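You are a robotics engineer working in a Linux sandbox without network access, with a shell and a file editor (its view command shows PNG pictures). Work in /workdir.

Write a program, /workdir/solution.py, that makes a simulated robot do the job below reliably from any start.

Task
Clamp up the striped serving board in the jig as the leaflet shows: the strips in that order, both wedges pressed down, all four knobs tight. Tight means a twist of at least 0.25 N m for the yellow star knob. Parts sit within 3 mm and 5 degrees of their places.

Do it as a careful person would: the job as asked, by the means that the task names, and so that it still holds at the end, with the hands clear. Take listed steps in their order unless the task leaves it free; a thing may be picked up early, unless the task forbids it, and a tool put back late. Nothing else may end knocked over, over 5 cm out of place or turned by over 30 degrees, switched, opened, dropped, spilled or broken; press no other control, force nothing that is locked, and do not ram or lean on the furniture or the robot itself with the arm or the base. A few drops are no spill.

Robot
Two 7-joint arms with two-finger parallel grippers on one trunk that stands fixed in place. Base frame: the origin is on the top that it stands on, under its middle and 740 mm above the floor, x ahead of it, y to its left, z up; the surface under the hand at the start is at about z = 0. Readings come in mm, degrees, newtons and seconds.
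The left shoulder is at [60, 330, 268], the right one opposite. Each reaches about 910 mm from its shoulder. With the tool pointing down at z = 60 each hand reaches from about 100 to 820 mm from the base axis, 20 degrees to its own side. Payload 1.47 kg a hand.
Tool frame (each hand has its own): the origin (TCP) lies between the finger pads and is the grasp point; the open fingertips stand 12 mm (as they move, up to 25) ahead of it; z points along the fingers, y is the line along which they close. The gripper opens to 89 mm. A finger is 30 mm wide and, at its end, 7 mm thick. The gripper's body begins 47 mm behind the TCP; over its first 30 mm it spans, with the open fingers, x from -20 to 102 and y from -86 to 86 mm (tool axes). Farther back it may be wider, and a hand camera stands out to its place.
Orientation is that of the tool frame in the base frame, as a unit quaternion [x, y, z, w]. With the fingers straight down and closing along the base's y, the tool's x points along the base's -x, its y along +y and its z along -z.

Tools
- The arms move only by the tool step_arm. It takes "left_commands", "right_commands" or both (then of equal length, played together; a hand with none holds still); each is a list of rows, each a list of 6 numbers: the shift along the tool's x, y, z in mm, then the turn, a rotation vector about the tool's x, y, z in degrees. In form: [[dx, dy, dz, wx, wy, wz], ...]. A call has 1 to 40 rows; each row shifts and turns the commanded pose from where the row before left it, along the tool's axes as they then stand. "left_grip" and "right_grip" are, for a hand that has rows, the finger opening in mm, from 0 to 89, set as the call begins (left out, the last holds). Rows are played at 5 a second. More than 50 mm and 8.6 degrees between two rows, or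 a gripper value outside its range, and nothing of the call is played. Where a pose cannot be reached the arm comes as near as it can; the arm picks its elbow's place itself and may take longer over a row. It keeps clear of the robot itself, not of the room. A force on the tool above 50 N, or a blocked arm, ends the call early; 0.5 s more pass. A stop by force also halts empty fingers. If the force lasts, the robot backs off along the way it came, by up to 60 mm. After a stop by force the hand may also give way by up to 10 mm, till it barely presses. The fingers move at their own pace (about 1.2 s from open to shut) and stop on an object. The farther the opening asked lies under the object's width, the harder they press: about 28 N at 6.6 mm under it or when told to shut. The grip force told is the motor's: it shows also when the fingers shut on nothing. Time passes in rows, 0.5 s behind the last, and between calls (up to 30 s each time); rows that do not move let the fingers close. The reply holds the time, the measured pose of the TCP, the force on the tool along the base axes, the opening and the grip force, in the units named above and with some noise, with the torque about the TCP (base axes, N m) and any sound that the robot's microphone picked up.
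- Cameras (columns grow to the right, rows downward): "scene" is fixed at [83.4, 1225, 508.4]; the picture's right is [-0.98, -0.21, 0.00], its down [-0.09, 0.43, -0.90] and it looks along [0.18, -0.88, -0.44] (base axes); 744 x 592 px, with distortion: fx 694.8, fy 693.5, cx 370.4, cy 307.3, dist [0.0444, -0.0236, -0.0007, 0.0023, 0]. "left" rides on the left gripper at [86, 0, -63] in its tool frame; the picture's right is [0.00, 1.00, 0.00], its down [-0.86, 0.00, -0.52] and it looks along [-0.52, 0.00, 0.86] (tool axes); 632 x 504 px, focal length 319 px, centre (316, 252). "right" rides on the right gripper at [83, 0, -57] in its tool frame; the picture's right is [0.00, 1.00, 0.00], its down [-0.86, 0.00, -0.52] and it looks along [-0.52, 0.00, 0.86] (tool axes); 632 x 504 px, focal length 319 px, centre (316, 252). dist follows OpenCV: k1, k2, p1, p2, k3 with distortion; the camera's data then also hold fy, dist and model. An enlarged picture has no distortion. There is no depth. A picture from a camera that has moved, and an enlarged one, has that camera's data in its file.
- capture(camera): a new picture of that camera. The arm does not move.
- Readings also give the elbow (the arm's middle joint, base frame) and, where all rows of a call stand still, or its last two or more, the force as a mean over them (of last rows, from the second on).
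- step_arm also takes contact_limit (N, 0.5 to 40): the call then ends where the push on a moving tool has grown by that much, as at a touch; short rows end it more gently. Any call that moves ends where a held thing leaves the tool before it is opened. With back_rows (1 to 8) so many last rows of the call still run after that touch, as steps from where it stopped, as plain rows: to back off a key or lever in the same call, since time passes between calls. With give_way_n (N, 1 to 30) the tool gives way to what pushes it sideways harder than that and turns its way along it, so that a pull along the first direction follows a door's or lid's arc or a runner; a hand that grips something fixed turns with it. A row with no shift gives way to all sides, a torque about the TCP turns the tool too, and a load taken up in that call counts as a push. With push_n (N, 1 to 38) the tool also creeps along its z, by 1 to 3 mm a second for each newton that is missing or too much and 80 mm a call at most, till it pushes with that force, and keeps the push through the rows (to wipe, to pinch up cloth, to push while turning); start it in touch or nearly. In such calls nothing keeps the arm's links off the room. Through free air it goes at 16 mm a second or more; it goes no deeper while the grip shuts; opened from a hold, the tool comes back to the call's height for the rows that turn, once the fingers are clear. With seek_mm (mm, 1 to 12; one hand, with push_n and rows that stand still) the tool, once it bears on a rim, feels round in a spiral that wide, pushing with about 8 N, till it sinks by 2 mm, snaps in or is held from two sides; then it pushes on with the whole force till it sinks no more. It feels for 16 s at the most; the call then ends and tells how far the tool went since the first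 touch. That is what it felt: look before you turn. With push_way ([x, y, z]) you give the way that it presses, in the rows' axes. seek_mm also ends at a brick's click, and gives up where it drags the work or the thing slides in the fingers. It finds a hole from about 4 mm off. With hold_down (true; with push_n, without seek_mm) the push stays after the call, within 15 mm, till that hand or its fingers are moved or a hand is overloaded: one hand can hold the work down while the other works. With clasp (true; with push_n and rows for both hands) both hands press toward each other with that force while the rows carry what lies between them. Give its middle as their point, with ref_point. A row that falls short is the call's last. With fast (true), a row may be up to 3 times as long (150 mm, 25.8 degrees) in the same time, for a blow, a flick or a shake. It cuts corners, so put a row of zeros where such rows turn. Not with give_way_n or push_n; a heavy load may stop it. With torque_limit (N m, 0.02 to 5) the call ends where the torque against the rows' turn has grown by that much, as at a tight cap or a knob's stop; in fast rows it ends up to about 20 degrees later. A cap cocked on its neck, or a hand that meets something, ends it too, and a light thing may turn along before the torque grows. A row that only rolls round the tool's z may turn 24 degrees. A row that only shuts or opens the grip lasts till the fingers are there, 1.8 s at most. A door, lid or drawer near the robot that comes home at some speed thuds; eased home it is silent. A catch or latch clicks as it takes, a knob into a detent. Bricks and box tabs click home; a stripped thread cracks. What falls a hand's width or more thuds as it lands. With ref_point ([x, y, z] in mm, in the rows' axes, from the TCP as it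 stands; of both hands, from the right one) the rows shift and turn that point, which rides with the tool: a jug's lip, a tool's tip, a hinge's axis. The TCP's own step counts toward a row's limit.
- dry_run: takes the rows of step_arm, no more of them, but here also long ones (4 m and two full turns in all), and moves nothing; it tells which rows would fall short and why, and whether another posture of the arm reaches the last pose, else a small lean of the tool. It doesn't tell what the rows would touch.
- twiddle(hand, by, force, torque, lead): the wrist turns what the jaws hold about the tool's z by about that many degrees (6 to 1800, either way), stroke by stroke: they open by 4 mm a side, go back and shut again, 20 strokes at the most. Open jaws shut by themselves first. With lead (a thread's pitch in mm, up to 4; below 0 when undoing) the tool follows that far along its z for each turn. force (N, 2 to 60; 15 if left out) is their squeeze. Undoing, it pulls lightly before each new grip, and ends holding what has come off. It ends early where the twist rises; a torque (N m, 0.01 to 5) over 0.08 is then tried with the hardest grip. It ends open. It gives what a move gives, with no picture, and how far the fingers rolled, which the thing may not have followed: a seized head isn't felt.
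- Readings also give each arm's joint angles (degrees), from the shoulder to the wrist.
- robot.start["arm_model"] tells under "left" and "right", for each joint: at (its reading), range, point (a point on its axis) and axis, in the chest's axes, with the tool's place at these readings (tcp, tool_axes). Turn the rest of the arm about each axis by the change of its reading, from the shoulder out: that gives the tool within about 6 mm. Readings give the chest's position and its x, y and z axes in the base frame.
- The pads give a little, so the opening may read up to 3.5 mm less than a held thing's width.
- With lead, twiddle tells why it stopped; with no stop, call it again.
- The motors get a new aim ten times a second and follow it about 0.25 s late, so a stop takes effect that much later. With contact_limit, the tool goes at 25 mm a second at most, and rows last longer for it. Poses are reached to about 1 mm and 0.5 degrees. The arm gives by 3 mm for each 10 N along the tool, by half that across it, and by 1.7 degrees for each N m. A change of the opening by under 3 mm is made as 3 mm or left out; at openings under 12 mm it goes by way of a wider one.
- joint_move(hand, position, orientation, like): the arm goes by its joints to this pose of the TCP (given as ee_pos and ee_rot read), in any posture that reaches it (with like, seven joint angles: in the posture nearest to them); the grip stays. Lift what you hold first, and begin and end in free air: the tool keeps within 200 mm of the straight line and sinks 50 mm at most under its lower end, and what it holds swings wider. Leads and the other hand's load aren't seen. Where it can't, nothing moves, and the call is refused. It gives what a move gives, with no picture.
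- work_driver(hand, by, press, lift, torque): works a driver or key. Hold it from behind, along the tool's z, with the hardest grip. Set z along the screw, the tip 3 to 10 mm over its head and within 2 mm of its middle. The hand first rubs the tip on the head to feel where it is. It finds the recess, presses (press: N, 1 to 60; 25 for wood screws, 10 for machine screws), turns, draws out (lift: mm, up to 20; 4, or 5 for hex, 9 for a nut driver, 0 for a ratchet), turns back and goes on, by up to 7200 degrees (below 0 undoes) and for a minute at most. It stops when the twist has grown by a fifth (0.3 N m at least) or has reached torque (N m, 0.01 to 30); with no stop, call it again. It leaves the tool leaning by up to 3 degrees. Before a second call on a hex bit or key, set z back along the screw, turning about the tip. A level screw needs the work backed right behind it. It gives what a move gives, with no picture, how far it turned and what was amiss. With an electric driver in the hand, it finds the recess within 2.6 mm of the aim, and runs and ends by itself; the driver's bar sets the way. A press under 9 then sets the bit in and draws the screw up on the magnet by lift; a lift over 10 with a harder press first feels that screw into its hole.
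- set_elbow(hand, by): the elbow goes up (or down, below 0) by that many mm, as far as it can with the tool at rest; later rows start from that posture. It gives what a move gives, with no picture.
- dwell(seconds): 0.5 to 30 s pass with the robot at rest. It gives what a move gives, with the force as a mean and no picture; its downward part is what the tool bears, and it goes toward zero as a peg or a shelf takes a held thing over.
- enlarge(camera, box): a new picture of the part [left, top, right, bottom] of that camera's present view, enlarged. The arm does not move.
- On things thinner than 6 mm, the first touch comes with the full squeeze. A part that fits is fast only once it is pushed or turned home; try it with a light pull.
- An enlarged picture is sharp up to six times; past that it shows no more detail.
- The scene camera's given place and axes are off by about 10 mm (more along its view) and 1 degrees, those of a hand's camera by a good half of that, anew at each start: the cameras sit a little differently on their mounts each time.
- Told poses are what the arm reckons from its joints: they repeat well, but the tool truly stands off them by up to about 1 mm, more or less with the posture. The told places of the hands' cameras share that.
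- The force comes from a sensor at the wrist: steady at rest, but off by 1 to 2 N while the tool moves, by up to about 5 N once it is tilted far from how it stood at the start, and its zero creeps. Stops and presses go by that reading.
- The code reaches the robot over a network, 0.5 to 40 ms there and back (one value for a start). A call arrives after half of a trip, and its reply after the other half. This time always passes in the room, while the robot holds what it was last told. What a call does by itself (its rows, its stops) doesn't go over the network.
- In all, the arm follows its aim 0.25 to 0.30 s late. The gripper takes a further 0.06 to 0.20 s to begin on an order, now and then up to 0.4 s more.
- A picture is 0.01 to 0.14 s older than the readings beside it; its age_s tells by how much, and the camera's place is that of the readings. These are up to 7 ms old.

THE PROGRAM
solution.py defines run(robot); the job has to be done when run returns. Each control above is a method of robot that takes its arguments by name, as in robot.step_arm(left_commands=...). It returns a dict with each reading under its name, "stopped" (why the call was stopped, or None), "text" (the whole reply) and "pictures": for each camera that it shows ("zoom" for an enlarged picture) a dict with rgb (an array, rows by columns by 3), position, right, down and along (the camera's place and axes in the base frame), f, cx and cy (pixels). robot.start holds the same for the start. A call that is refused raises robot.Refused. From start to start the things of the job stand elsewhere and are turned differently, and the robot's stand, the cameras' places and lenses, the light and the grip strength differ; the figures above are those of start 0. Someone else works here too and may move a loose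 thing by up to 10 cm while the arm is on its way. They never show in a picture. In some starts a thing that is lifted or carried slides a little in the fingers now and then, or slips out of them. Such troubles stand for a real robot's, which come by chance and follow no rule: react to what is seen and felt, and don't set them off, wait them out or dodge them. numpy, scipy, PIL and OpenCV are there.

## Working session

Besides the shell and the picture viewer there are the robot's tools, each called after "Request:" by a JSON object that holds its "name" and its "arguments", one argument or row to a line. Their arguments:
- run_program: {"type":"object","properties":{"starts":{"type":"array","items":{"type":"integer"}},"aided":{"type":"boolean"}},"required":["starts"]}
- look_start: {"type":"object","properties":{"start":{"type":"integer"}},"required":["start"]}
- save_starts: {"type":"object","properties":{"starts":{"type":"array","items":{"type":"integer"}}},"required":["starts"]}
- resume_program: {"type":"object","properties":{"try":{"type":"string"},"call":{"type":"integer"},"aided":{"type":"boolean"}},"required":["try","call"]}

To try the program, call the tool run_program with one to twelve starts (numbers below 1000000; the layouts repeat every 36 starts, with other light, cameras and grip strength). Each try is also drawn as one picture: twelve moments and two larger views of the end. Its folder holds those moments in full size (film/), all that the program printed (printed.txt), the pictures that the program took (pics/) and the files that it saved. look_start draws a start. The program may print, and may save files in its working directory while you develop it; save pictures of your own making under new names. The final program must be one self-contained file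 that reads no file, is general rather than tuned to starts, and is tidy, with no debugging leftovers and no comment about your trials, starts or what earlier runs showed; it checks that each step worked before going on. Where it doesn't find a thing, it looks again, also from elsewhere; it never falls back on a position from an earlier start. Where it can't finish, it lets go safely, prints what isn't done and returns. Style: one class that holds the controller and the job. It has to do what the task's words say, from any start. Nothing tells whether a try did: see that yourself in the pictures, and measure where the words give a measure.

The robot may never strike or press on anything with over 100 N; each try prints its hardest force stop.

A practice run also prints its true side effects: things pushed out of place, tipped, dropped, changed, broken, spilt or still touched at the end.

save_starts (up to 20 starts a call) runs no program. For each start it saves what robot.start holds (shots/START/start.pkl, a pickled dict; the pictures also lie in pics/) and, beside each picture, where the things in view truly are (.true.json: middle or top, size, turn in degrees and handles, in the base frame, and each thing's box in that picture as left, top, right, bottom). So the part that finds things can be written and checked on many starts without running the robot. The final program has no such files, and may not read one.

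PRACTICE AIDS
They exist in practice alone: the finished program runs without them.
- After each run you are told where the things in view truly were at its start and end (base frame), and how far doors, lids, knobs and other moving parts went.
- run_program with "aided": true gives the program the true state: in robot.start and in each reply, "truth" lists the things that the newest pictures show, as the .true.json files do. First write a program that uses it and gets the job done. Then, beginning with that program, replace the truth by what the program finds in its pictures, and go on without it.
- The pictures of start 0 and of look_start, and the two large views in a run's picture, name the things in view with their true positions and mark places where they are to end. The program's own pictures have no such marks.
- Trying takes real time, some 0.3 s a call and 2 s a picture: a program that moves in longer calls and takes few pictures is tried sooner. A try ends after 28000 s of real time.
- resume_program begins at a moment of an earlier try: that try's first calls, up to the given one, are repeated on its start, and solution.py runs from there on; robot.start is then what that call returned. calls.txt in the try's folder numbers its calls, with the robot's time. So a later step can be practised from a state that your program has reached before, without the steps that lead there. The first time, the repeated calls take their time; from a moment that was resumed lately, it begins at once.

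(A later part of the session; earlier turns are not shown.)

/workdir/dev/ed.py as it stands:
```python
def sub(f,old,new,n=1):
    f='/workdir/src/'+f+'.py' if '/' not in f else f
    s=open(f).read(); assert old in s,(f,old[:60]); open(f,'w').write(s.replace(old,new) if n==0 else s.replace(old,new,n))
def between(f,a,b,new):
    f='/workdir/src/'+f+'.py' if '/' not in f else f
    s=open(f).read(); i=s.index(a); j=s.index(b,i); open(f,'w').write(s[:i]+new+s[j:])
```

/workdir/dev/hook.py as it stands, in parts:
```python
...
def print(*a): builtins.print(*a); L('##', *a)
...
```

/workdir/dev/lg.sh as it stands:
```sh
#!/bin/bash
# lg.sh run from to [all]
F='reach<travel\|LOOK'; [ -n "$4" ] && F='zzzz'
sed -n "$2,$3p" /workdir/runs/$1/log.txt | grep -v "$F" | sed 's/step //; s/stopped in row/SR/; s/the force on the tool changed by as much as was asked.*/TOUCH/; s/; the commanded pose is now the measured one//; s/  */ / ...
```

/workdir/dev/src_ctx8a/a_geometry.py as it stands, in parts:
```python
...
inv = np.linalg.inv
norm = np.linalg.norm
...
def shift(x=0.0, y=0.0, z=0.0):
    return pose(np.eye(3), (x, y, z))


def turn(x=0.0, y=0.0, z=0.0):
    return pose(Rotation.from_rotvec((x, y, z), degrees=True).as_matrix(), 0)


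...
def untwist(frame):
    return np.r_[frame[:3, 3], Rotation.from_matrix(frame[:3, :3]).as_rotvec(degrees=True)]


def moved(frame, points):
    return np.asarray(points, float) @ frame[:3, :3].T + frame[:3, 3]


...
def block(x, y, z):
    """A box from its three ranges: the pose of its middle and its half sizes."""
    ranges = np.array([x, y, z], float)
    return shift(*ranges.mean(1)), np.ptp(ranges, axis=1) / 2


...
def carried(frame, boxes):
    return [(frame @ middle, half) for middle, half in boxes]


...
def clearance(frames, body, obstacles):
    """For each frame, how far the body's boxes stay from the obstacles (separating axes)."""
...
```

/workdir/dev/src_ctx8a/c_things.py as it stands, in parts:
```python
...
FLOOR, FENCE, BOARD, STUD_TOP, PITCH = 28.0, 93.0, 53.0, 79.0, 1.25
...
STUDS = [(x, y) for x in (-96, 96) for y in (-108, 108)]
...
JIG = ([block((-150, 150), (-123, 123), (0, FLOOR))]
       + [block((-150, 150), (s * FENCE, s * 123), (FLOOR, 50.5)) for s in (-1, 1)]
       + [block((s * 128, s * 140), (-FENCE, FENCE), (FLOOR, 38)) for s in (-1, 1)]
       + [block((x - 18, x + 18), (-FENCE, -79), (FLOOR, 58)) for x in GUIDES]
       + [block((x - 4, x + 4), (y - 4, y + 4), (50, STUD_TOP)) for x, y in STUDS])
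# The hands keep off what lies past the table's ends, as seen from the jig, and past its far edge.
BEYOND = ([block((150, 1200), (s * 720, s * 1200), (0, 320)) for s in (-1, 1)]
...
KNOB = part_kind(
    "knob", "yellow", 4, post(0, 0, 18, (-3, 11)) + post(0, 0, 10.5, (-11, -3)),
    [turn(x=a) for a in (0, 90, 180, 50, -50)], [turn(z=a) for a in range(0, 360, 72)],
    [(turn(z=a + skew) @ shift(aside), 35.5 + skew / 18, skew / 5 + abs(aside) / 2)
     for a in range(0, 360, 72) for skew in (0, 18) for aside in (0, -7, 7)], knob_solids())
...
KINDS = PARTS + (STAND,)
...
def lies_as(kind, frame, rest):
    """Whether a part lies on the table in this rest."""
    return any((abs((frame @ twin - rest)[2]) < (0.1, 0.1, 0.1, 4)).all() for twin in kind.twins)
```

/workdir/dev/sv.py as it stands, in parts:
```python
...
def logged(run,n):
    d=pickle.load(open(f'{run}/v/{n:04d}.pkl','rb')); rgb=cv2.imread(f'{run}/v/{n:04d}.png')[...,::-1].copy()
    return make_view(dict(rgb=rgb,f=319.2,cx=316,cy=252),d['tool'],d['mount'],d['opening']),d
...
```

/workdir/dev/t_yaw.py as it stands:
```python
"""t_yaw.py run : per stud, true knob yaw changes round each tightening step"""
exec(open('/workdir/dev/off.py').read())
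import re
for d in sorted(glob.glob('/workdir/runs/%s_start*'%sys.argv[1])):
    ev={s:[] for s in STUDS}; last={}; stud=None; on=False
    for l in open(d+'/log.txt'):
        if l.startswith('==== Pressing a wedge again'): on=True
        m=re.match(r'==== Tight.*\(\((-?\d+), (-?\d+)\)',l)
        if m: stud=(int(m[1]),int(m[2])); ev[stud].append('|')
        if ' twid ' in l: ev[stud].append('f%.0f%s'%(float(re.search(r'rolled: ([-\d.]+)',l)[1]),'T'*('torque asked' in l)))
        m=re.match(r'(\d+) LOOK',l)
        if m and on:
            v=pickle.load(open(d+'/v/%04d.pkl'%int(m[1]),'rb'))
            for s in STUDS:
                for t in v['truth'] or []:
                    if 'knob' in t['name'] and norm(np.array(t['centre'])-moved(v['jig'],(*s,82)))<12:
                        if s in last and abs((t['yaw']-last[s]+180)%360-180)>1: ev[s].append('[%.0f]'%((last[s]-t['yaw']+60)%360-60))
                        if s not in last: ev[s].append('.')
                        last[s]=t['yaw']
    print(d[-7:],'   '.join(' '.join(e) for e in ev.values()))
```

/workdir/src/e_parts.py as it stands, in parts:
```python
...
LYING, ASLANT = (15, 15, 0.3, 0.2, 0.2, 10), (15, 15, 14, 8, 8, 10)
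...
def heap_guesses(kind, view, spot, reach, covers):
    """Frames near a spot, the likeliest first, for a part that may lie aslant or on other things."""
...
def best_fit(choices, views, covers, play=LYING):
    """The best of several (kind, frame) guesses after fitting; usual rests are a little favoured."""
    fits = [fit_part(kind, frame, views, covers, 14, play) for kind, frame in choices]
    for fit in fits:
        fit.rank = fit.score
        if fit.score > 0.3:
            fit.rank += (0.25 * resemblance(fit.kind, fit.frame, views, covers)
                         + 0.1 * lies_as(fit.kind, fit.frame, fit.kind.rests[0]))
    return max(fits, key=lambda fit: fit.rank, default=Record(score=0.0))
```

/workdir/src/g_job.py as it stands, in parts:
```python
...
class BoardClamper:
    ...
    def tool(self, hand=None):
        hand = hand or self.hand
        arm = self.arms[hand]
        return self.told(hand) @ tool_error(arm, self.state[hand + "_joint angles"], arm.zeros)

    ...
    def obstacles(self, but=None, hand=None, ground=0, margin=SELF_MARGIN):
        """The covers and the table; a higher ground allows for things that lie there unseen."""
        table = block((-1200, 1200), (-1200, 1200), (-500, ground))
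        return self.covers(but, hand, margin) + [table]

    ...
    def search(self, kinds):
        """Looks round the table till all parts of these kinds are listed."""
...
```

```bash
cd /workdir; W=260 dev/lg.sh 032_start15 777 850 all | grep -v "reach<travel"
```

```text
==== Starting a knob ((-96,108),) call 565
 plan ('knob',array([100.6,-22.6,11.1]),'left',1.5,'direct',array([ 0. ,-0. ,30.3,105.8,-145.6,-0. ]))
567 945/920 l join swing<travel<look_at<inspect 0 p [143.5,-27.5,79.0] F [-0.9,-0.3,-0.1] T0.05,-0.13,-0.01 o 46.0 q [ 66 1 1 142 26 46 -131] 
568 946/921 l grip<look_at<inspect<fetch 1 {'left_grip': 89.0} p [144.1,-27.7,78.8] F [-1.0,-0.1,0.2] T0.02,-0.14,0.00 o 88.4 q [ 66 1 1 142 26 46 -131] 
569 LOOK look_at inspect
571 952/927 l join swing<travel<look_at<inspect 0 p [98.3,-17.8,151.5] F [-0.7,-0.5,0.3] T0.08,-0.12,-0.01 o 88.4 q [ 74 -15 4 146 13 52 69] 
573 LOOK look_at inspect
 inspect STND(209,-376,15) knob(94,-230,11) knob(144,-517,11) STND(362,423,15) knob(100,-23,11)
 plan ('knob',array([100.1,-23.3,11.2]),'left',1.5,'direct',array([ 0. ,-0. ,30.3,105.8,-145.6,-0. ]))
574 961/939 l grip<take<fetch<start_knob 1 {'left_grip': 52.5} p [97.8,-17.2,91.2] F [-0.9,-0.4,0.4] T0.08,-0.15,-0.01 o 52.5 q [ 74 -7 4 150 16 40 66] 
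575 962/940 l join swing<travel<take<fetch 0 p [100.5,-23.2,96.4] F [-0.6,-0.2,0.4] T0.04,-0.10,0.00 o 52.5 q [ 81 -8 2 150 0 38 64] 
576 LOOK take new
 fit take knob 0.94 0.97 [-0. -0.1 0. -0. 0. 0.5]
577 963/941 l reach<take<fetch<start_knob 2 p [100.3,-23.6,81.0] F [-0.8,-0.4,0.4] T0.06,-0.11,0.00 o 52.5 q [ 81 -6 2 151 0 34 64] 
578 964/942 l feel<take<fetch<start_knob 4 {'contact': 6} p [100.2,-23.3,66.5] F [-0.7,-0.3,0.5] T0.05,-0.10,0.01 o 52.5 q [ 80 -3 2 152 0 31 64] 
579 968/944 l feel<take<fetch<start_knob 14 {'contact': 6} p [100.4,-23.7,42.6] F [-0.5,-0.5,0.4] T0.09,-0.09,0.00 o 52.5 q [ 80 0 3 152 0 26 64] 
 feel 1.3
580 969/945 l grip<take<fetch<start_knob 1 {'left_grip': 27.5} p [100.4,-23.6,42.5] F [-0.6,-0.3,0.6] T0.06,-0.09,0.00 o 35.7 q [ 80 0 3 152 0 26 64] 
 take [ -0.2 -0. 31.5 -105.8 145.6 -0.1]
581 970/946 l reach<lift<fetch<start_knob 4 p [115.2,-24.3,97.3] F [-0.6,-0.4,0.2] T0.07,-0.09,-0.01 o 35.7 q [ 78 -8 2 150 0 38 61] 
583 973/950 l join swing<travel<hover<fetch 0 p [284.9,-146.8,181.9] F [-0.7,-0.4,-0.2] T0.05,-0.11,-0.01 o 35.7 q [ 62 13 1 108 0 58 100] 
584 EXC the part slipped out of the fingers
584 974/951 l join swing<travel<hover<fetch 0 p [400.5,-160.7,191.6] F [2.8,2.2,0.3] T-0.18,0.24,-0.01 o 27.5 q [ 55 26 0 86 0 66 119] stopped (left hand): the held thing left the tool 
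## Starting a knob: the part slipped out of the fingers.
585 976/952 l grip<recover 1 {'left_grip': 35.5} p [400.6,-160.6,191.3] F [-0.6,-0.4,0.7] T0.06,-0.08,-0.01 o 35.7 q [ 55 26 0 86 0 66 119] 
586 977/953 l recover 2 p [392.0,-166.6,223.3] F [-0.6,-0.4,0.5] T0.07,-0.08,0.00 o 35.7 q [ 55 25 0 83 0 71 118] 
587 978/954 l join swing<travel<look_at<look_over 0 p [362.3,-176.0,305.5] F [0.1,-0.2,0.8] T0.01,0.01,0.01 o 35.7 q [ 67 24 0 73 -19 84 99] 
588 980/955 l grip<look_at<look_over<scan 1 {'left_grip': 89.0} p [361.7,-175.5,306.3] F [0.0,-0.1,1.2] T-0.02,0.05,0.00 o 88.8 q [ 67 24 0 74 -19 84 99] 
589 LOOK look_at look_over
590 982/958 l join swing<travel<look_at<inspect 0 p [406.9,-226.5,118.3] F [0.0,-0.3,0.9] T0.04,0.03,0.02 o 88.8 q [ 65 36 -3 88 -21 48 76] 
591 LOOK look_at inspect
592 984/960 l join swing<travel<look_at<inspect 0 p [441.7,-211.8,124.1] F [-0.7,-0.8,0.2] T0.14,-0.11,0.01 o 88.8 q [ 53 37 0 83 7 50 138] 
593 LOOK look_at inspect
 inspect STND(209,-376,15) knob(94,-230,11) knob(144,-517,11) STND(362,423,15) knob(441,-220,58)
 plan ('knob',array([ 440.7,-220.3,58.4]),'left',0.5,'direct',array([ -0. ,-0. ,22.3,55.6,171.2,0. ]))
594 991/977 l grip<take<fetch<start_knob 1 {'left_grip': 52.5} p [441.5,-211.8,124.0] F [-0.7,-0.5,0.1] T0.09,-0.11,0.01 o 52.7 q [ 53 37 0 83 7 50 138] 
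596 LOOK take new
 fit take knob 0.74 0.78 [-0.4 0.4 0. 0. -0. 0.3]
597 993/979 l reach<take<fetch<start_knob 2 p [440.9,-218.9,119.6] F [-0.6,0.0,0.1] T0.03,-0.09,0.00 o 52.7 q [ 55 44 -1 71 2 62 137] 
598 994/979 l feel<take<fetch<start_knob 4 {'contact': 6} p [441.7,-219.1,105.6] F [-0.4,-0.4,0.5] T0.07,-0.07,0.00 o 52.7 q [ 55 44 -1 72 3 60 138] 
599 998/981 l feel<take<fetch<start_knob 14 {'contact': 6} p [441.6,-219.0,81.1] F [-0.7,-0.6,0.6] T0.10,-0.11,0.01 o 52.7 q [ 55 46 -1 73 3 57 137] 
 feel 0.9
600 1000/987 l grip<take<fetch<start_knob 1 {'left_grip': 27.5} p [441.7,-218.9,81.0] F [-0.6,-0.4,0.6] T0.05,-0.10,0.01 o 35.7 q [ 55 46 -1 73 3 57 137] 
 take [ -0.1 -0. 23.1 -55.6 -171.2 0. ]
601 1001/989 l reach<lift<fetch<start_knob 4 p [441.7,-219.1,136.3] F [-0.4,-0.7,-0.2] T0.11,-0.07,0.01 o 35.7 q [ 55 43 -1 70 3 64 137] 
602 1003/991 l join swing<travel<hover<fetch 0 p [495.0,-154.5,182.9] F [-0.6,-0.5,0.6] T0.07,-0.09,0.00 o 35.7 q [ 46 39 2 68 -1 72 102] 
603 LOOK hover fetch
 track_jig (True,array([0.5,0.6,0.6]))
604 1004/994 l join swing<travel<start_knob 0 p [495.1,-154.2,154.8] F [-0.1,-0.3,0.1] T0.05,-0.02,-0.01 o 35.7 q [ 51 40 -5 72 3 67 154] 
606 1008/998 l feel<start_knob 10 {'contact': 4} p [494.9,-154.5,107.8] F [-0.6,-0.4,0.4] T0.05,-0.09,0.00 o 35.7 q [ 51 42 -4 75 3 61 154] 
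 feel 0.1
607 1012/1010 l roll<start_knob 12 {'push_n': 5} p [495.0,-154.2,99.6] F [-4.9,6.8,6.4] T0.18,-0.12,0.02 o 35.7 q [ 20 52 43 74 -36 68 -113] 
608 1012/1013 l start_knob 8 {'contact': 4} p [495.1,-154.1,100.0] F [-1.1,0.7,0.8] T0.09,-0.07,-0.01 o 35.7 q [ 20 51 43 74 -36 68 -113] SR 2 (left hand): TOUCH
609 1014/1015 l grip<start_knob 1 {'left_grip': 45.5} p [495.6,-154.7,99.7] F [-0.4,0.0,0.4] T0.00,-0.06,-0.01 o 45.1 q [ 20 52 43 73 -35 68 -113] 
==== Running a knob down ((-96,108),) call 609
611 1021/1019 l join swing<travel<hover<round_knob 0 p [495.0,-154.5,181.9] F [-0.5,-0.3,0.5] T0.05,-0.07,-0.01 o 45.1 q [ 52 39 -7 68 4 72 154] 
612 LOOK hover round_knob
 track_jig (True,array([ 0.1,-0.2,-0.1]))
613 1022/1021 l grip<round_knob<run_down 1 {'left_grip': 46.0} p [495.0,-154.5,182.0] F [-0.5,-0.3,0.4] T0.05,-0.07,-0.01 o 45.1 q [ 52 39 -7 68 4 72 154] 
614 1023/1022 l reach<round_knob<run_down 3 p [494.6,-153.7,140.7] F [-0.6,-0.2,0.7] T0.03,-0.09,-0.01 o 45.1 q [ 51 40 -4 73 3 65 154] 
615 1026/1024 l feel<round_knob<run_down 16 {'contact': 6} p [494.4,-153.8,111.8] F [-0.4,-0.5,0.6] T0.08,-0.06,-0.01 o 45.1 q [ 51 42 -4 75 3 62 154] 
 feel -0.1
616 1027/1025 l grip<run_down 1 {'left_grip': 26.0} p [494.5,-153.7,111.7] F [-0.6,-0.4,0.6] T0.08,-0.09,-0.01 o 26.0 q [ 51 42 -4 75 3 62 154] 
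## Running a knob down: the fingers didn't shut on the knob.
617 1028/1025 l grip<recover 1 {'left_grip': 34.0} p [494.5,-153.7,111.7] F [-0.5,-0.5,0.5] T0.08,-0.08,0.00 o 34.0 q [ 51 42 -4 75 3 62 154] 
618 1029/1026 l recover 2 p [494.0,-154.1,149.8] F [-0.4,-0.3,0.5] T0.06,-0.06,0.00 o 34.0 q [ 51 40 -5 72 3 67 154] 
619 1032/1028 l join swing<travel<look_at<look_over 0 p [462.9,-146.9,305.8] F [-0.3,-0.4,0.9] T0.06,0.00,0.01 o 34.0 q [ 57 19 -2 83 -16 66 60] 
```

```bash
cd /workdir; python3 dev/sv.py runs/032_start15 /tmp/a.jpg 2 1.2 591 593 && ls runs/032_start15/v | tail -60 | grep png | tr '\n' ' '
```

```text
0524.png 0529.png 0538.png 0569.png 0573.png 0576.png 0589.png 0591.png 0593.png 0596.png 0603.png 0612.png 0621.png 0623.png 0632.png 0634.png 0643.png 0645.png 0654.png 0656.png 0665.png 0667.png 0676.png 0678.png 0687.png 0689.png 0698.png 0700.png 0709.png 0711.png 
```

View /tmp/a.jpg

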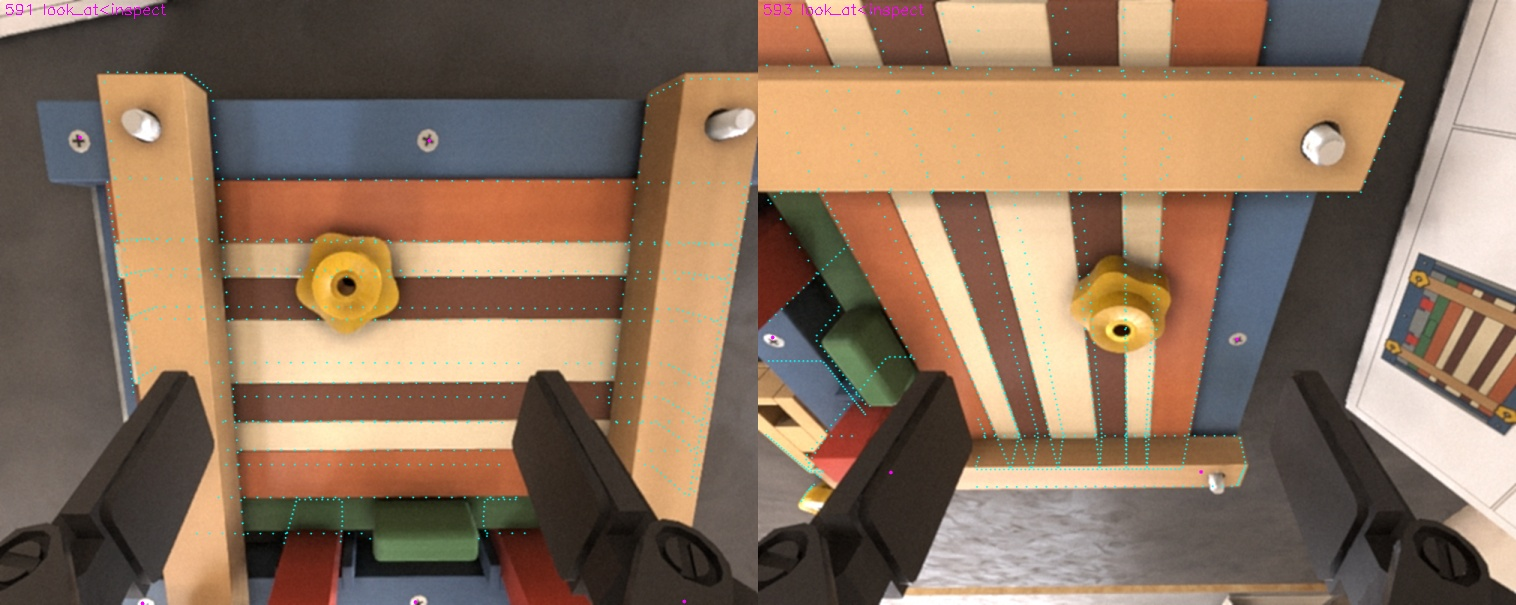

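```bash
cd /workdir; for d in runs/029_start* runs/032_start*; do echo -n "$(basename $d): "; grep -A1 "feel<start_knob.*contact_limit': 4" $d/log.txt | grep "^   feel" | awk '{printf "%s ", $2}'; echo; done; python3 dev/t_yaw.py 032; echo; grep -h "^##" runs/029_start*/log.txt runs/032_start*/log.txt runs/024_start*/log.txt runs/023_start*/log.txt | sed 's/strip [0-9]/strip/' | sort | uniq -c | sort -rn | cut -c1-150
```

```text
029_start1: 5.3 4.6 4.6 4.6 
029_start13: 4.2 4.5 6.4 4.4 
029_start2: 4.6 5.5 4.4 6.1 
029_start3: 4.2 4.5 4.6 5.3 
029_start34: 4.9 4.8 4.1 5.2 
029_start5: 4.3 4.3 4.9 4.8 
029_start7: 4.5 2.5 4.9 5.3 
029_start8: 4.6 4.6 4.7 4.4 
032_start10: 4.6 4.6 6.2 5.0 
032_start12: 5.2 5.9 4.2 5.3 
032_start14: 4.6 4.7 1.2 4.8 
032_start15: 4.3 0.1 
032_start17: 4.0 5.1 4.7 5.3 
032_start18: 4.0 4.7 4.3 6.0 
032_start19: 5.4 5.3 4.6 6.3 
032_start9: 6.1 0.9 5.6 2.6 
start10 | f108 f108 f1T | f40T   . | f21T | f22T   . | f108 f108 f1T [195] | f9T [8]   . | f17T | f108 f17T
start12 . | f90 f90 f90 f1T [240] | f19T [15]   | f16T | f15T   . | f108 f108 f108 f0T [298] | f0T   . | f108 f20T | f17T
start14 | . f108 f108 f62T [182] | f108 f0T   . | f21T | f10T   | f108 f108 f1T | f10T   . | f21T | f21T
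start15          
start17 | . f108 f62T [162] | f26T [42]   | f20T | f17T   . | f108 f37T [154] | f1T [8]   . | f42T | f108 f108 f16T
start18 | . f108 f108 f108 f56T [-2] | f0T   . | f16T | f15T   | f108 f39T . | f0T   . | f0T | f0T
start19 | . f108 f108 f0T [235] | f0T [2]   . | f14T | f108 f108 f16T   | f108 f46T | f108 f17T   . | f21T | f21T
_start9 | . f108 f108 f108 f21T [-51] | f21T   . | f21T | f20T   . | f108 f52T [148] | f10T   | f0T | f108 f108 f0T

    122 ## Looking from elsewhere: there is no way there.
     18 ## Standing back: there is nowhere to look from.
     12 ## Starting a knob: there is nowhere to look from.
     10 ## Starting a knob: something lies in the way.
     10 ## Running a knob down: the fingers didn't shut on the knob.
      8 ## Starting a knob: the arm fell short.
      7 ## Starting a knob: no knob is to be seen.
      7 ## Laying strip: the part slipped out of the fingers.
      7 ## Laying strip: no cherry strip can be taken.
      6 ## Starting a knob: there is no way there.
      4 ## Starting a knob: the part slipped out of the fingers.
      4 ## Laying strip: the narrow maple strip isn't where it was seen.
      3 ## Standing back: there is no way there.
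      3 ## Not done: starting a knob; running a knob down; running a knob down; pressing a wedge again; pressing a wedge again; tightening a knob; tig
      2 ## Starting a knob: the fingers met something.
      2 ## Setting a wedge: the wedge isn't where it was seen.
      2 ## Setting a wedge: the robot is in its own way.
      2 ## Not done: starting a knob; running a knob down; running a knob down; starting a knob; running a knob down; starting a knob; running a knob 
      2 ## Laying strip: the wide maple strip isn't where it was seen.
      2 ## Laying strip: the walnut strip isn't where it was seen.
      2 ## Laying strip: the fingers met something.
      1 ## Setting a wedge: the wedge doesn't go in.
      1 ## Setting a wedge: the part slipped out of the fingers.
      1 ## Pressing a wedge again: the wedge doesn't go down.
      1 ## Not done: starting a knob; running a knob down; starting a knob; running a knob down; running a knob down; pressing a wedge again; pressing
      1 ## Not done: running a knob down; running a knob down; starting a knob; running a knob down; starting a knob; running a knob down; running a k
      1 ## Not done: laying strip; laying the pressure bar; setting a wedge; setting a wedge; pressing a wedge; pressing a wedge; laying an oak bar; l
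      1 ## Laying strip: the walnut strip isn't in its place.
      1 ## Laying strip: the cherry strip isn't in its place.
      1 ## Laying strip: the cherry strip has moved along its length.
      1 ## Laying an oak bar: the oak bar has moved along its length.
```

```bash
cd /workdir; n=$(grep -n "==== Pressing a wedge again" runs/032_start9/log.txt | head -1 | cut -d: -f1); W=420 dev/lg.sh 032_start9 $n $((n+75)) | cut -c1-420
```

```text
==== Pressing a wedge again (-50,) call 874
875 1594/1821 r grip<go_to_any<press_wedge 1 {'right_grip': 0.0} p [280.2,-147.9,155.1] F [-0.3,0.0,-0.1] T0.00,-0.05,0.00 o 0.0 q [ 38 -32 1 158 0 53 -78] 
876 1595/1822 r join swing<travel<go_to_any<press_wedge 0 p [308.4,-0.4,166.7] F [-0.4,0.1,-0.1] T-0.02,-0.06,0.01 o 0.0 q [ 53 -6 0 134 0 51 -37] 
878 1600/1826 r feel<press_wedge 16 {'contact': 6} p [308.3,-0.9,112.4] F [-0.3,-0.2,0.7] T-0.01,-0.03,0.02 o 0.0 q [ 53 0 0 138 0 42 -37] SR 15 (right hand): TOUCH
 feel 4.9
879 1602/1832 r press_wedge 8 {'push_n': 36} p [309.9,-0.0,112.7] F [-9.2,-11.7,35.9] T-0.61,0.22,-0.08 o 0.0 q [ 53 0 0 138 0 42 -36] 
880 1604/1836 r press_wedge 5 p [308.8,-1.5,131.8] F [-0.2,-0.1,0.2] T0.00,-0.02,0.01 o 0.0 q [ 52 -3 0 137 0 45 -37] 
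==== Pressing a wedge again (50,) call 880
881 1604/1836 r grip<go_to_any<press_wedge 1 {'right_grip': 0.0} p [308.7,-1.6,131.3] F [-0.2,0.0,0.1] T-0.01,-0.02,0.01 o 0.0 q [ 52 -2 0 137 0 45 -37] 
883 1606/1837 r join swing<travel<go_to_any<press_wedge 0 p [309.4,-101.7,166.5] F [-0.4,0.2,0.4] T-0.03,-0.07,0.01 o 0.0 q [ 42 -21 0 148 0 52 -48] 
885 1611/1841 r feel<press_wedge 16 {'contact': 6} p [310.0,-100.4,112.4] F [-0.4,-0.4,1.0] T-0.03,-0.01,0.02 o 0.0 q [ 41 -14 0 152 0 41 -48] SR 15 (right hand): TOUCH
 feel 4.9
886 1613/1848 r press_wedge 8 {'push_n': 36} p [311.2,-100.1,112.3] F [-10.2,-11.1,35.1] T-0.45,0.27,-0.03 o 0.0 q [ 41 -13 1 152 0 41 -47] 
887 1615/1851 r press_wedge 5 p [309.3,-100.2,131.7] F [-0.4,0.1,0.1] T-0.02,-0.06,0.01 o 0.0 q [ 41 -17 1 151 0 45 -47] 
==== Tightening a knob ((-96,-108),) call 887
889 1617/1852 r join swing<travel<hover<round_knob 0 p [277.9,45.9,175.9] F [-0.3,0.1,0.1] T-0.02,-0.04,0.01 o 0.0 q [ 55 -3 5 129 0 53 -13] 
 track_jig (False,array([0.,0.,0.]))
891 1620/1854 r join swing<travel<look_at<refind_jig 0 p [389.0,-88.5,245.9] F [-0.1,-0.1,0.4] T-0.02,-0.02,0.01 o 0.0 q [ 30 -19 -1 137 20 54 -72] 
892 1622/1855 r grip<look_at<refind_jig<hover 1 {'right_grip': 89.0} p [389.1,-88.3,245.7] F [-0.3,0.6,0.3] T-0.11,-0.04,0.00 o 88.7 q [ 30 -19 -2 137 20 54 -72] 
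 track_jig (True,array([-0.9,-0.1,0.4]))
894 1624/1856 r join swing<travel<hover<round_knob 0 p [277.1,46.4,175.7] F [-0.3,0.2,0.1] T-0.03,-0.05,0.01 o 88.7 q [ 58 -3 1 129 0 53 -13] 
895 1625/1857 r grip<round_knob<tighten 1 {'right_grip': 46.0} p [277.1,46.0,175.8] F [-0.2,0.0,0.0] T-0.01,-0.04,0.02 o 46.1 q [ 58 -3 1 129 0 53 -13] 
896 1626/1858 r reach<round_knob<tighten 3 p [277.4,45.0,134.3] F [-0.3,0.1,0.0] T-0.01,-0.04,0.02 o 46.1 q [ 57 0 2 132 0 46 -13] 
897 1630/1859 r feel<round_knob<tighten 16 {'contact': 6} p [277.3,45.1,105.6] F [-0.3,0.1,0.3] T-0.03,-0.04,0.01 o 46.1 q [ 57 3 2 134 0 41 -12] 
 feel -0.5
898 1638/1878 r twid tighten 0 {'by': 108,'force': 40,'torque': 0.4,'lead': 1.25} p [277.5,46.0,105.5] F [-0.5,-0.1,0.0] T0.00,-0.07,0.01 o 53.9 q [ 59 4 0 134 0 41 94] fingers rolled: 108.0 | strokes: 2
899 1640/1879 r roll<round_knob<tighten 5 p [277.8,46.1,105.4] F [-0.4,0.1,0.0] T-0.02,-0.06,0.02 o 53.9 q [ 53 4 6 134 -1 41 -12] 
900 1641/1880 r reach<round_knob<tighten 2 p [277.2,46.4,106.6] F [-0.2,-0.1,-0.1] T0.02,-0.03,0.01 o 53.9 q [ 53 4 7 134 -1 41 -12] 
901 1650/1901 r twid tighten 0 {'by': 108,'force': 40,'torque': 0.4,'lead': 1.25} p [278.4,45.7,106.0] F [-0.3,0.1,0.0] T-0.04,-0.05,0.02 o 53.9 q [ 55 4 4 134 0 41 95] fingers rolled: 108.0 | strokes: 2
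902 1651/1902 r roll<round_knob<tighten 5 p [277.7,45.9,105.9] F [-0.3,0.1,0.1] T-0.02,-0.05,0.02 o 53.9 q [ 49 4 10 134 -1 41 -12] 
903 1652/1902 r reach<round_knob<tighten 2 p [277.5,45.1,105.8] F [-0.3,-0.1,0.1] T0.00,-0.03,0.01 o 53.9 q [ 49 3 10 134 -1 41 -12] 
904 1662/1928 r twid tighten 0 {'by': 108,'force': 40,'torque': 0.4,'lead': 1.25} p [278.2,46.0,105.5] F [-0.3,-0.1,0.1] T0.00,-0.05,0.01 o 53.1 q [ 51 3 8 134 0 41 95] fingers rolled: 108.0 | strokes: 2
905 1663/1928 r roll<round_knob<tighten 5 p [277.8,46.4,106.2] F [-0.5,0.1,0.1] T-0.05,-0.07,0.01 o 53.6 q [ 45 3 14 134 -1 41 -12] 
906 1664/1929 r reach<round_knob<tighten 2 p [277.5,45.5,105.7] F [-0.4,0.1,0.1] T-0.03,-0.06,0.00 o 53.1 q [ 45 3 14 134 -1 41 -12] 
907 1679/1960 r twid tighten 0 {'by': 108,'force': 40,'torque': 0.4,'lead': 1.25} p [277.9,45.5,105.5] F [-0.2,0.0,0.1] T0.00,-0.03,0.01 o 56.0 q [ 46 4 13 134 -1 41 11] the twist at the wrist rose to the torque asked for fingers rolled: 21.0 | strokes: 2
908 1680/1961 r reach<rise<tighten 3 p [277.6,45.5,155.4] F [-0.3,0.1,0.0] T-0.02,-0.03,0.01 o 56.0 q [ 45 -1 14 131 0 50 9] 
==== Tightening a knob ((-96,108),) call 908
909 1682/1962 r join swing<travel<hover<round_knob 0 p [492.3,49.3,175.2] F [-0.2,0.0,0.4] T-0.01,-0.03,0.02 o 56.0 q [ 40 22 1 95 0 61 -13] 
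 track_jig (True,array([ 1.4,0.2,-0.2]))
911 1684/1963 r grip<round_knob<tighten 1 {'right_grip': 46.0} p [493.3,48.8,175.2] F [-0.2,0.0,0.1] T-0.02,-0.04,0.02 o 46.1 q [ 40 22 1 95 0 61 -13] 
912 1685/1964 r reach<round_knob<tighten 3 p [494.4,47.8,133.5] F [-0.1,0.0,0.3] T-0.01,-0.02,0.02 o 46.1 q [ 39 25 1 98 0 55 -13] 
913 1689/1965 r feel<round_knob<tighten 16 {'contact': 6} p [494.3,48.3,104.8] F [-0.2,0.1,0.4] T-0.02,-0.03,0.02 o 46.1 q [ 40 27 1 100 -1 51 -13] 
 feel -0.5
914 1704/1997 r twid tighten 0 {'by': 108,'force': 40,'torque': 0.4,'lead': 1.25} p [494.4,48.2,104.7] F [-0.2,0.2,0.3] T-0.03,-0.02,0.01 o 56.0 q [ 42 27 -1 100 0 51 7] the twist at the wrist rose to the torque asked for fingers rolled: 21.0 | strokes: 2
915 1705/1998 r reach<rise<tighten 3 p [493.6,47.8,155.0] F [-0.2,0.2,0.1] T-0.03,-0.03,0.02 o 56.0 q [42 23 -1 98 0 58 7] 
==== Tightening a knob ((96,-108),) call 915
916 1707/1999 r join swing<travel<hover<round_knob 0 p [391.7,-49.7,202.0] F [-0.4,-0.2,-0.2] T0.02,-0.04,0.01 o 56.0 q [ 40 -5 0 127 0 57 -3] 
917 1709/1999 r join swing<travel<hover<round_knob 0 p [281.4,-148.7,175.3] F [-0.3,0.2,0.1] T-0.04,-0.04,0.02 o 56.0 q [ 39 -34 0 156 0 57 -15] 
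 track_jig (False,array([ 0.,0.,-0.]))
919 1712/2001 r join swing<travel<look_at<refind_jig 0 p [389.0,-88.7,245.9] F [-0.2,0.4,0.4] T-0.10,-0.02,0.01 o 56.0 q [ 30 -19 -1 137 21 54 -73] 
920 1713/2002 r grip<look_at<refind_jig<hover 1 {'right_grip': 89.0} p [389.0,-88.7,245.9] F [-0.3,0.4,0.5] T-0.11,-0.03,0.01 o 88.7 q [ 30 -19 -1 137 21 54 -73] 
 track_jig (True,array([-2.3,-0.4,-0.3]))
922 1715/2003 r join swing<travel<hover<round_knob 0 p [279.9,-146.7,175.7] F [-0.1,0.2,0.4] T-0.04,-0.02,0.02 o 88.7 q [ 39 -34 0 156 0 57 -14] 
923 1717/2004 r grip<round_knob<tighten 1 {'right_grip': 46.0} p [280.0,-146.7,175.7] F [-0.1,0.1,0.3] T-0.03,-0.02,0.02 o 46.1 q [ 39 -33 0 156 0 57 -15] 
924 1718/2005 r reach<round_knob<tighten 3 p [280.7,-146.9,133.2] F [-0.3,0.0,0.3] T-0.01,-0.06,0.02 o 46.1 q [ 39 -29 0 160 0 48 -15] 
925 1721/2007 r feel<round_knob<tighten 15 {'contact': 6} p [280.9,-146.1,105.3] F [-0.2,0.1,0.5] T-0.02,-0.03,0.02 o 46.1 q [ 39 -24 0 163 0 41 -15] 
 feel -0.3
926 1729/2029 r twid tighten 0 {'by': 108,'force': 40,'torque': 0.4,'lead': 1.25} p [281.7,-150.6,106.0] F [-0.2,0.3,0.2] T-0.04,-0.03,0.02 o 54.8 q [ 16 -27 25 163 16 43 80] fingers rolled: 108.0 | strokes: 2
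927 1731/2030 r roll<round_knob<tighten 5 p [281.5,-150.8,105.7] F [-0.3,0.1,0.2] T-0.02,-0.04,0.01 o 54.8 q [ 35 -25 4 163 2 41 -17] 
928 1732/2030 r reach<round_knob<tighten 2 p [280.8,-146.7,105.8] F [-0.3,0.3,0.2] T-0.05,-0.03,0.01 o 54.8 q [ 35 -25 5 163 3 41 -16] 
929 1749/2070 r twid tighten 0 {'by': 108,'force': 40,'torque': 0.4,'lead': 1.25} p [280.3,-148.3,104.9] F [-0.3,0.1,0.2] T-0.02,-0.05,0.01 o 53.9 q [ 32 -25 8 163 5 41 -5] the twist at the wrist rose to the torque asked for fingers rolled: 52.0 | strokes: 2
930 1750/2071 r reach<rise<tighten 3 p [280.0,-148.2,155.9] F [-0.1,0.1,0.0] T-0.02,-0.01,0.02 o 53.9 q [ 32 -32 7 159 4 53 -5] 
==== Tightening a knob ((96,108),) call 930
931 1752/2072 r join swing<travel<hover<round_knob 0 p [496.1,-144.6,174.9] F [-0.2,0.1,0.2] T-0.01,-0.04,0.02 o 53.9 q [ 23 4 0 121 0 54 -13] 
 track_jig (True,array([ 2.3,-0. ,0.2]))
933 1753/2073 r grip<round_knob<tighten 1 {'right_grip': 46.0} p [495.7,-144.4,174.8] F [-0.2,0.1,0.2] T-0.01,-0.04,0.02 o 46.1 q [ 23 4 0 121 0 54 -13] 
```

```bash
cd /workdir; for d in runs/029_start* runs/032_start*; do echo -n "$(basename $d): "; python3 - $d <<'E'
import sys,re
L=open(sys.argv[1]+'/log.txt').read().split('\n'); out=[]
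for i,l in enumerate(L):
    if 'roll<start_knob' in l:
        z=lambda s: float(re.search(r'p \[[^,]*,[^,]*, ([-\d.]+)\]',s)[1])
        out.append('%.1f'%(z(l)-(z(L[i-2])-float(L[i-1].split()[1])+5)))
print(' '.join(out))
E
done
cat > /tmp/e1.py <<'E'
exec(open('/workdir/dev/ed.py').read())
sub('e_parts','''    """The best of several (kind, frame) guesses after fitting; usual rests are a little favoured."""
''','''    """The best of several (kind, frame) guesses after fitting.

    Usual rests are a little favoured, and so are frames that neither float nor sink into things.
    """
''')
sub('e_parts','''                         + 0.1 * lies_as(fit.kind, fit.frame, fit.kind.rests[0]))
''','''                         + 0.1 * lies_as(fit.kind, fit.frame, fit.kind.rests[0]))
        if play is ASLANT:
            fit.rank -= min(abs(clearance(fit.frame, fit.kind.boxes, covers + [TABLE])[0]), 8) / 40
''')
sub('c_things','''# The hands keep off what lies past''','''TABLE = block((-1200, 1200), (-1200, 1200), (-500, 0))
# The hands keep off what lies past''')
sub('c_things','for a in (0, 90, 180, 50, -50)]','for a in (0, 90, -90, 180, 50, -50)]')
sub('g_job','''        table = block((-1200, 1200), (-1200, 1200), (-500, ground))
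        return self.covers(but, hand, margin) + [table]''','''        return self.covers(but, hand, margin) + carried(shift(z=ground), [TABLE])''')
E
python3 /tmp/e1.py
cat > /tmp/t5.py <<'E'
exec(open('/workdir/dev/sv.py').read().split("if __name__")[0])
run='/workdir/runs/032_start15'
V=[logged(run,n) for n in (591,593)]; d=V[1][1]; views=[v for v,_ in V]
covers=carried(d['jig'],JIG)+[b for k,T in d['placed'] for b in carried(T,KINDS[k].boxes)]
G=heap_guesses(KNOB,views[0],(440,-220),70,[])
print(len(G))
t=time.time()
R=[]
for g in G:
    f=best_fit([(KNOB,g)],views,covers,ASLANT); R.append((f.rank,f.score,f.frame[2,3],f.frame[2,2]))
for r in sorted(R)[::-1][:14]: print(np.array(r))
print(time.time()-t)
E
python3 /tmp/t5.py
```

```text
029_start1: -1.3 -1.4 -1.3 -1.2
029_start13: -1.9 -1.5 -1.7 -1.6
029_start2: 029_start3: -1.1 -1.5 -1.6 -0.7
029_start34: -1.2 -1.2 -2.2 -0.9
029_start5: -1.6 -2.1 -1.1 -1.1
029_start7: -1.5 -3.6 -1.4 -0.4
029_start8: -1.4 -0.8 -1.3 -1.6
032_start10: -1.6 -0.9 -1.5 -1.2
032_start12: -0.6 -0.1 -1.9 -1.0
032_start14: -1.6 -1.2 -4.9 -1.1
032_start15: -1.8 -13.1
032_start17: -1.9 -1.0 -1.9 -1.0
032_start18: -1.8 -1.4 -1.4 0.8
032_start19: -1.0 -0.5 -1.1 0.2
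032_start9: -0.6 -5.6 -0.5 -3.5
144
[ 1.13  0.88 64.58 -1.  ]
[ 1.12  0.88 64.74 -1.  ]
[ 1.12  0.88 64.69 -1.  ]
[ 1.12  0.87 64.61 -1.  ]
[ 1.12  0.88 64.61 -1.  ]
[ 1.09  0.88 65.31 -0.99]
[ 1.09  0.86 65.32 -1.  ]
[ 1.09  0.89 65.55 -0.98]
[ 0.98  0.89 58.31  1.  ]
[ 0.98  0.89 58.33  1.  ]
[ 0.98  0.89 58.32  1.  ]
[ 0.98  0.89 58.28  1.  ]
[ 0.98  0.89 58.32  1.  ]
[ 0.98  0.89 58.29  1.  ]
1.7543697357177734Traceback (most recent call last):
  File "<stdin>", line 6, in <module>
  File "<stdin>", line 5, in <lambda>
TypeError: 'NoneType' object is not subscriptable
```

```bash
cd /workdir; cat > /tmp/t6.py <<'E'
exec(open('/workdir/dev/sv.py').read().split("if __name__")[0])
for run in sorted(glob.glob('/workdir/runs/032_start*')):
    on=False; out=[]
    ns=[]
    for l in open(run+'/log.txt'):
        if l.startswith('==== Tight'): on=True
        if on and 'LOOK hover' in l: ns.append(int(l.split()[0]))
    for n in ns:
        v,d=logged(run,n)
        stud=min(STUDS,key=lambda s:norm(moved(d['jig'],(*s,82))[:2]-v.tool[:2,3]))
        covers=carried(d['jig'],JIG)+[b for k,T in d['placed'] if KINDS[k] is not KNOB for b in carried(T,KINDS[k].boxes)]
        fit=best_fit([(KNOB,d['jig']@shift(*stud,BOARD+29)@turn(z=a)) for a in (0,24,48)],[v],covers)
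        loc=untwist(inv(d['jig'])@fit.frame)
        tt=[t for t in d['truth'] or [] if 'knob' in t['name'] and norm(np.array(t['centre'])-fit.frame[:3,3])<12]
        e=(untwist(fit.frame)[5]-tt[0]['yaw']+36)%72-36 if tt else np.nan
        out.append('%.2f(%.1f,%.1f)%.0f'%(fit.score,loc[0]-stud[0],loc[1]-stud[1],e))
    print(run[-7:],' '.join(out))
E
python3 /tmp/t6.py; n=$(grep -A12 "==== Tight" runs/032_start9/log.txt | grep "LOOK hover" | head -4 | cut -d' ' -f1 | tr '\n' ' '); python3 dev/sv.py runs/032_start9 /tmp/a.jpg 2 1 $n
```

```text
start10 0.91(-0.3,-0.7)nan 0.87(-0.0,-0.5)1 0.90(2.5,-0.5)-1 0.83(0.7,0.4)2 0.91(-1.5,-0.7)nan 0.87(-1.0,-0.4)1 0.89(1.0,-0.8)-0 0.83(1.6,0.1)-0
start12 0.94(-1.1,-1.5)0 0.82(-0.9,-0.5)nan 0.89(1.3,-1.2)1 0.90(1.1,-1.1)1 0.94(-0.2,-1.6)1 0.82(-1.3,-0.6)nan 0.86(0.6,-1.0)0 0.94(1.5,-1.6)1
start14 0.86(-1.2,1.9)-1 0.93(-0.3,-0.3)0 0.92(1.9,-1.4)nan 0.91(1.0,1.0)0 0.90(0.2,-0.3)-0 0.92(-0.5,0.5)-0 0.93(1.1,-1.4)nan 0.92(1.2,0.8)-0
start15 
start17 0.93(-0.6,0.0)-0 0.92(-1.4,-1.2)nan 0.88(0.7,-1.8)0 0.91(1.2,-0.1)-1 0.92(0.2,-0.4)-1 0.93(-2.8,-1.4)nan 0.91(1.2,-1.7)0 0.90(1.5,0.1)-0
start18 0.92(0.3,-0.6)0 0.87(-0.5,-0.6)-0 0.54(0.7,-0.9)nan 0.88(2.1,-0.2)-0 0.91(-0.5,-0.3)0 0.88(-1.0,-0.3)-0 0.55(1.4,-1.4)nan 0.92(0.3,0.2)-1
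start19 0.90(-1.2,-1.4)0 0.89(-1.3,-0.4)2 0.82(2.7,-0.1)nan 0.89(1.0,-0.3)-0 0.89(-1.0,-1.7)-1 0.90(-1.3,-0.9)1 0.85(1.7,0.4)nan 0.89(-0.3,-1.6)-0
_start9 0.90(-0.1,-0.4)0 0.88(1.3,0.2)0 0.83(0.6,-0.9)1 0.85(3.3,-0.0)nan 0.92(-1.6,0.5)0 0.88(0.1,-0.7)-0 0.86(0.7,-0.6)0 0.87(2.9,-0.4)nan
```

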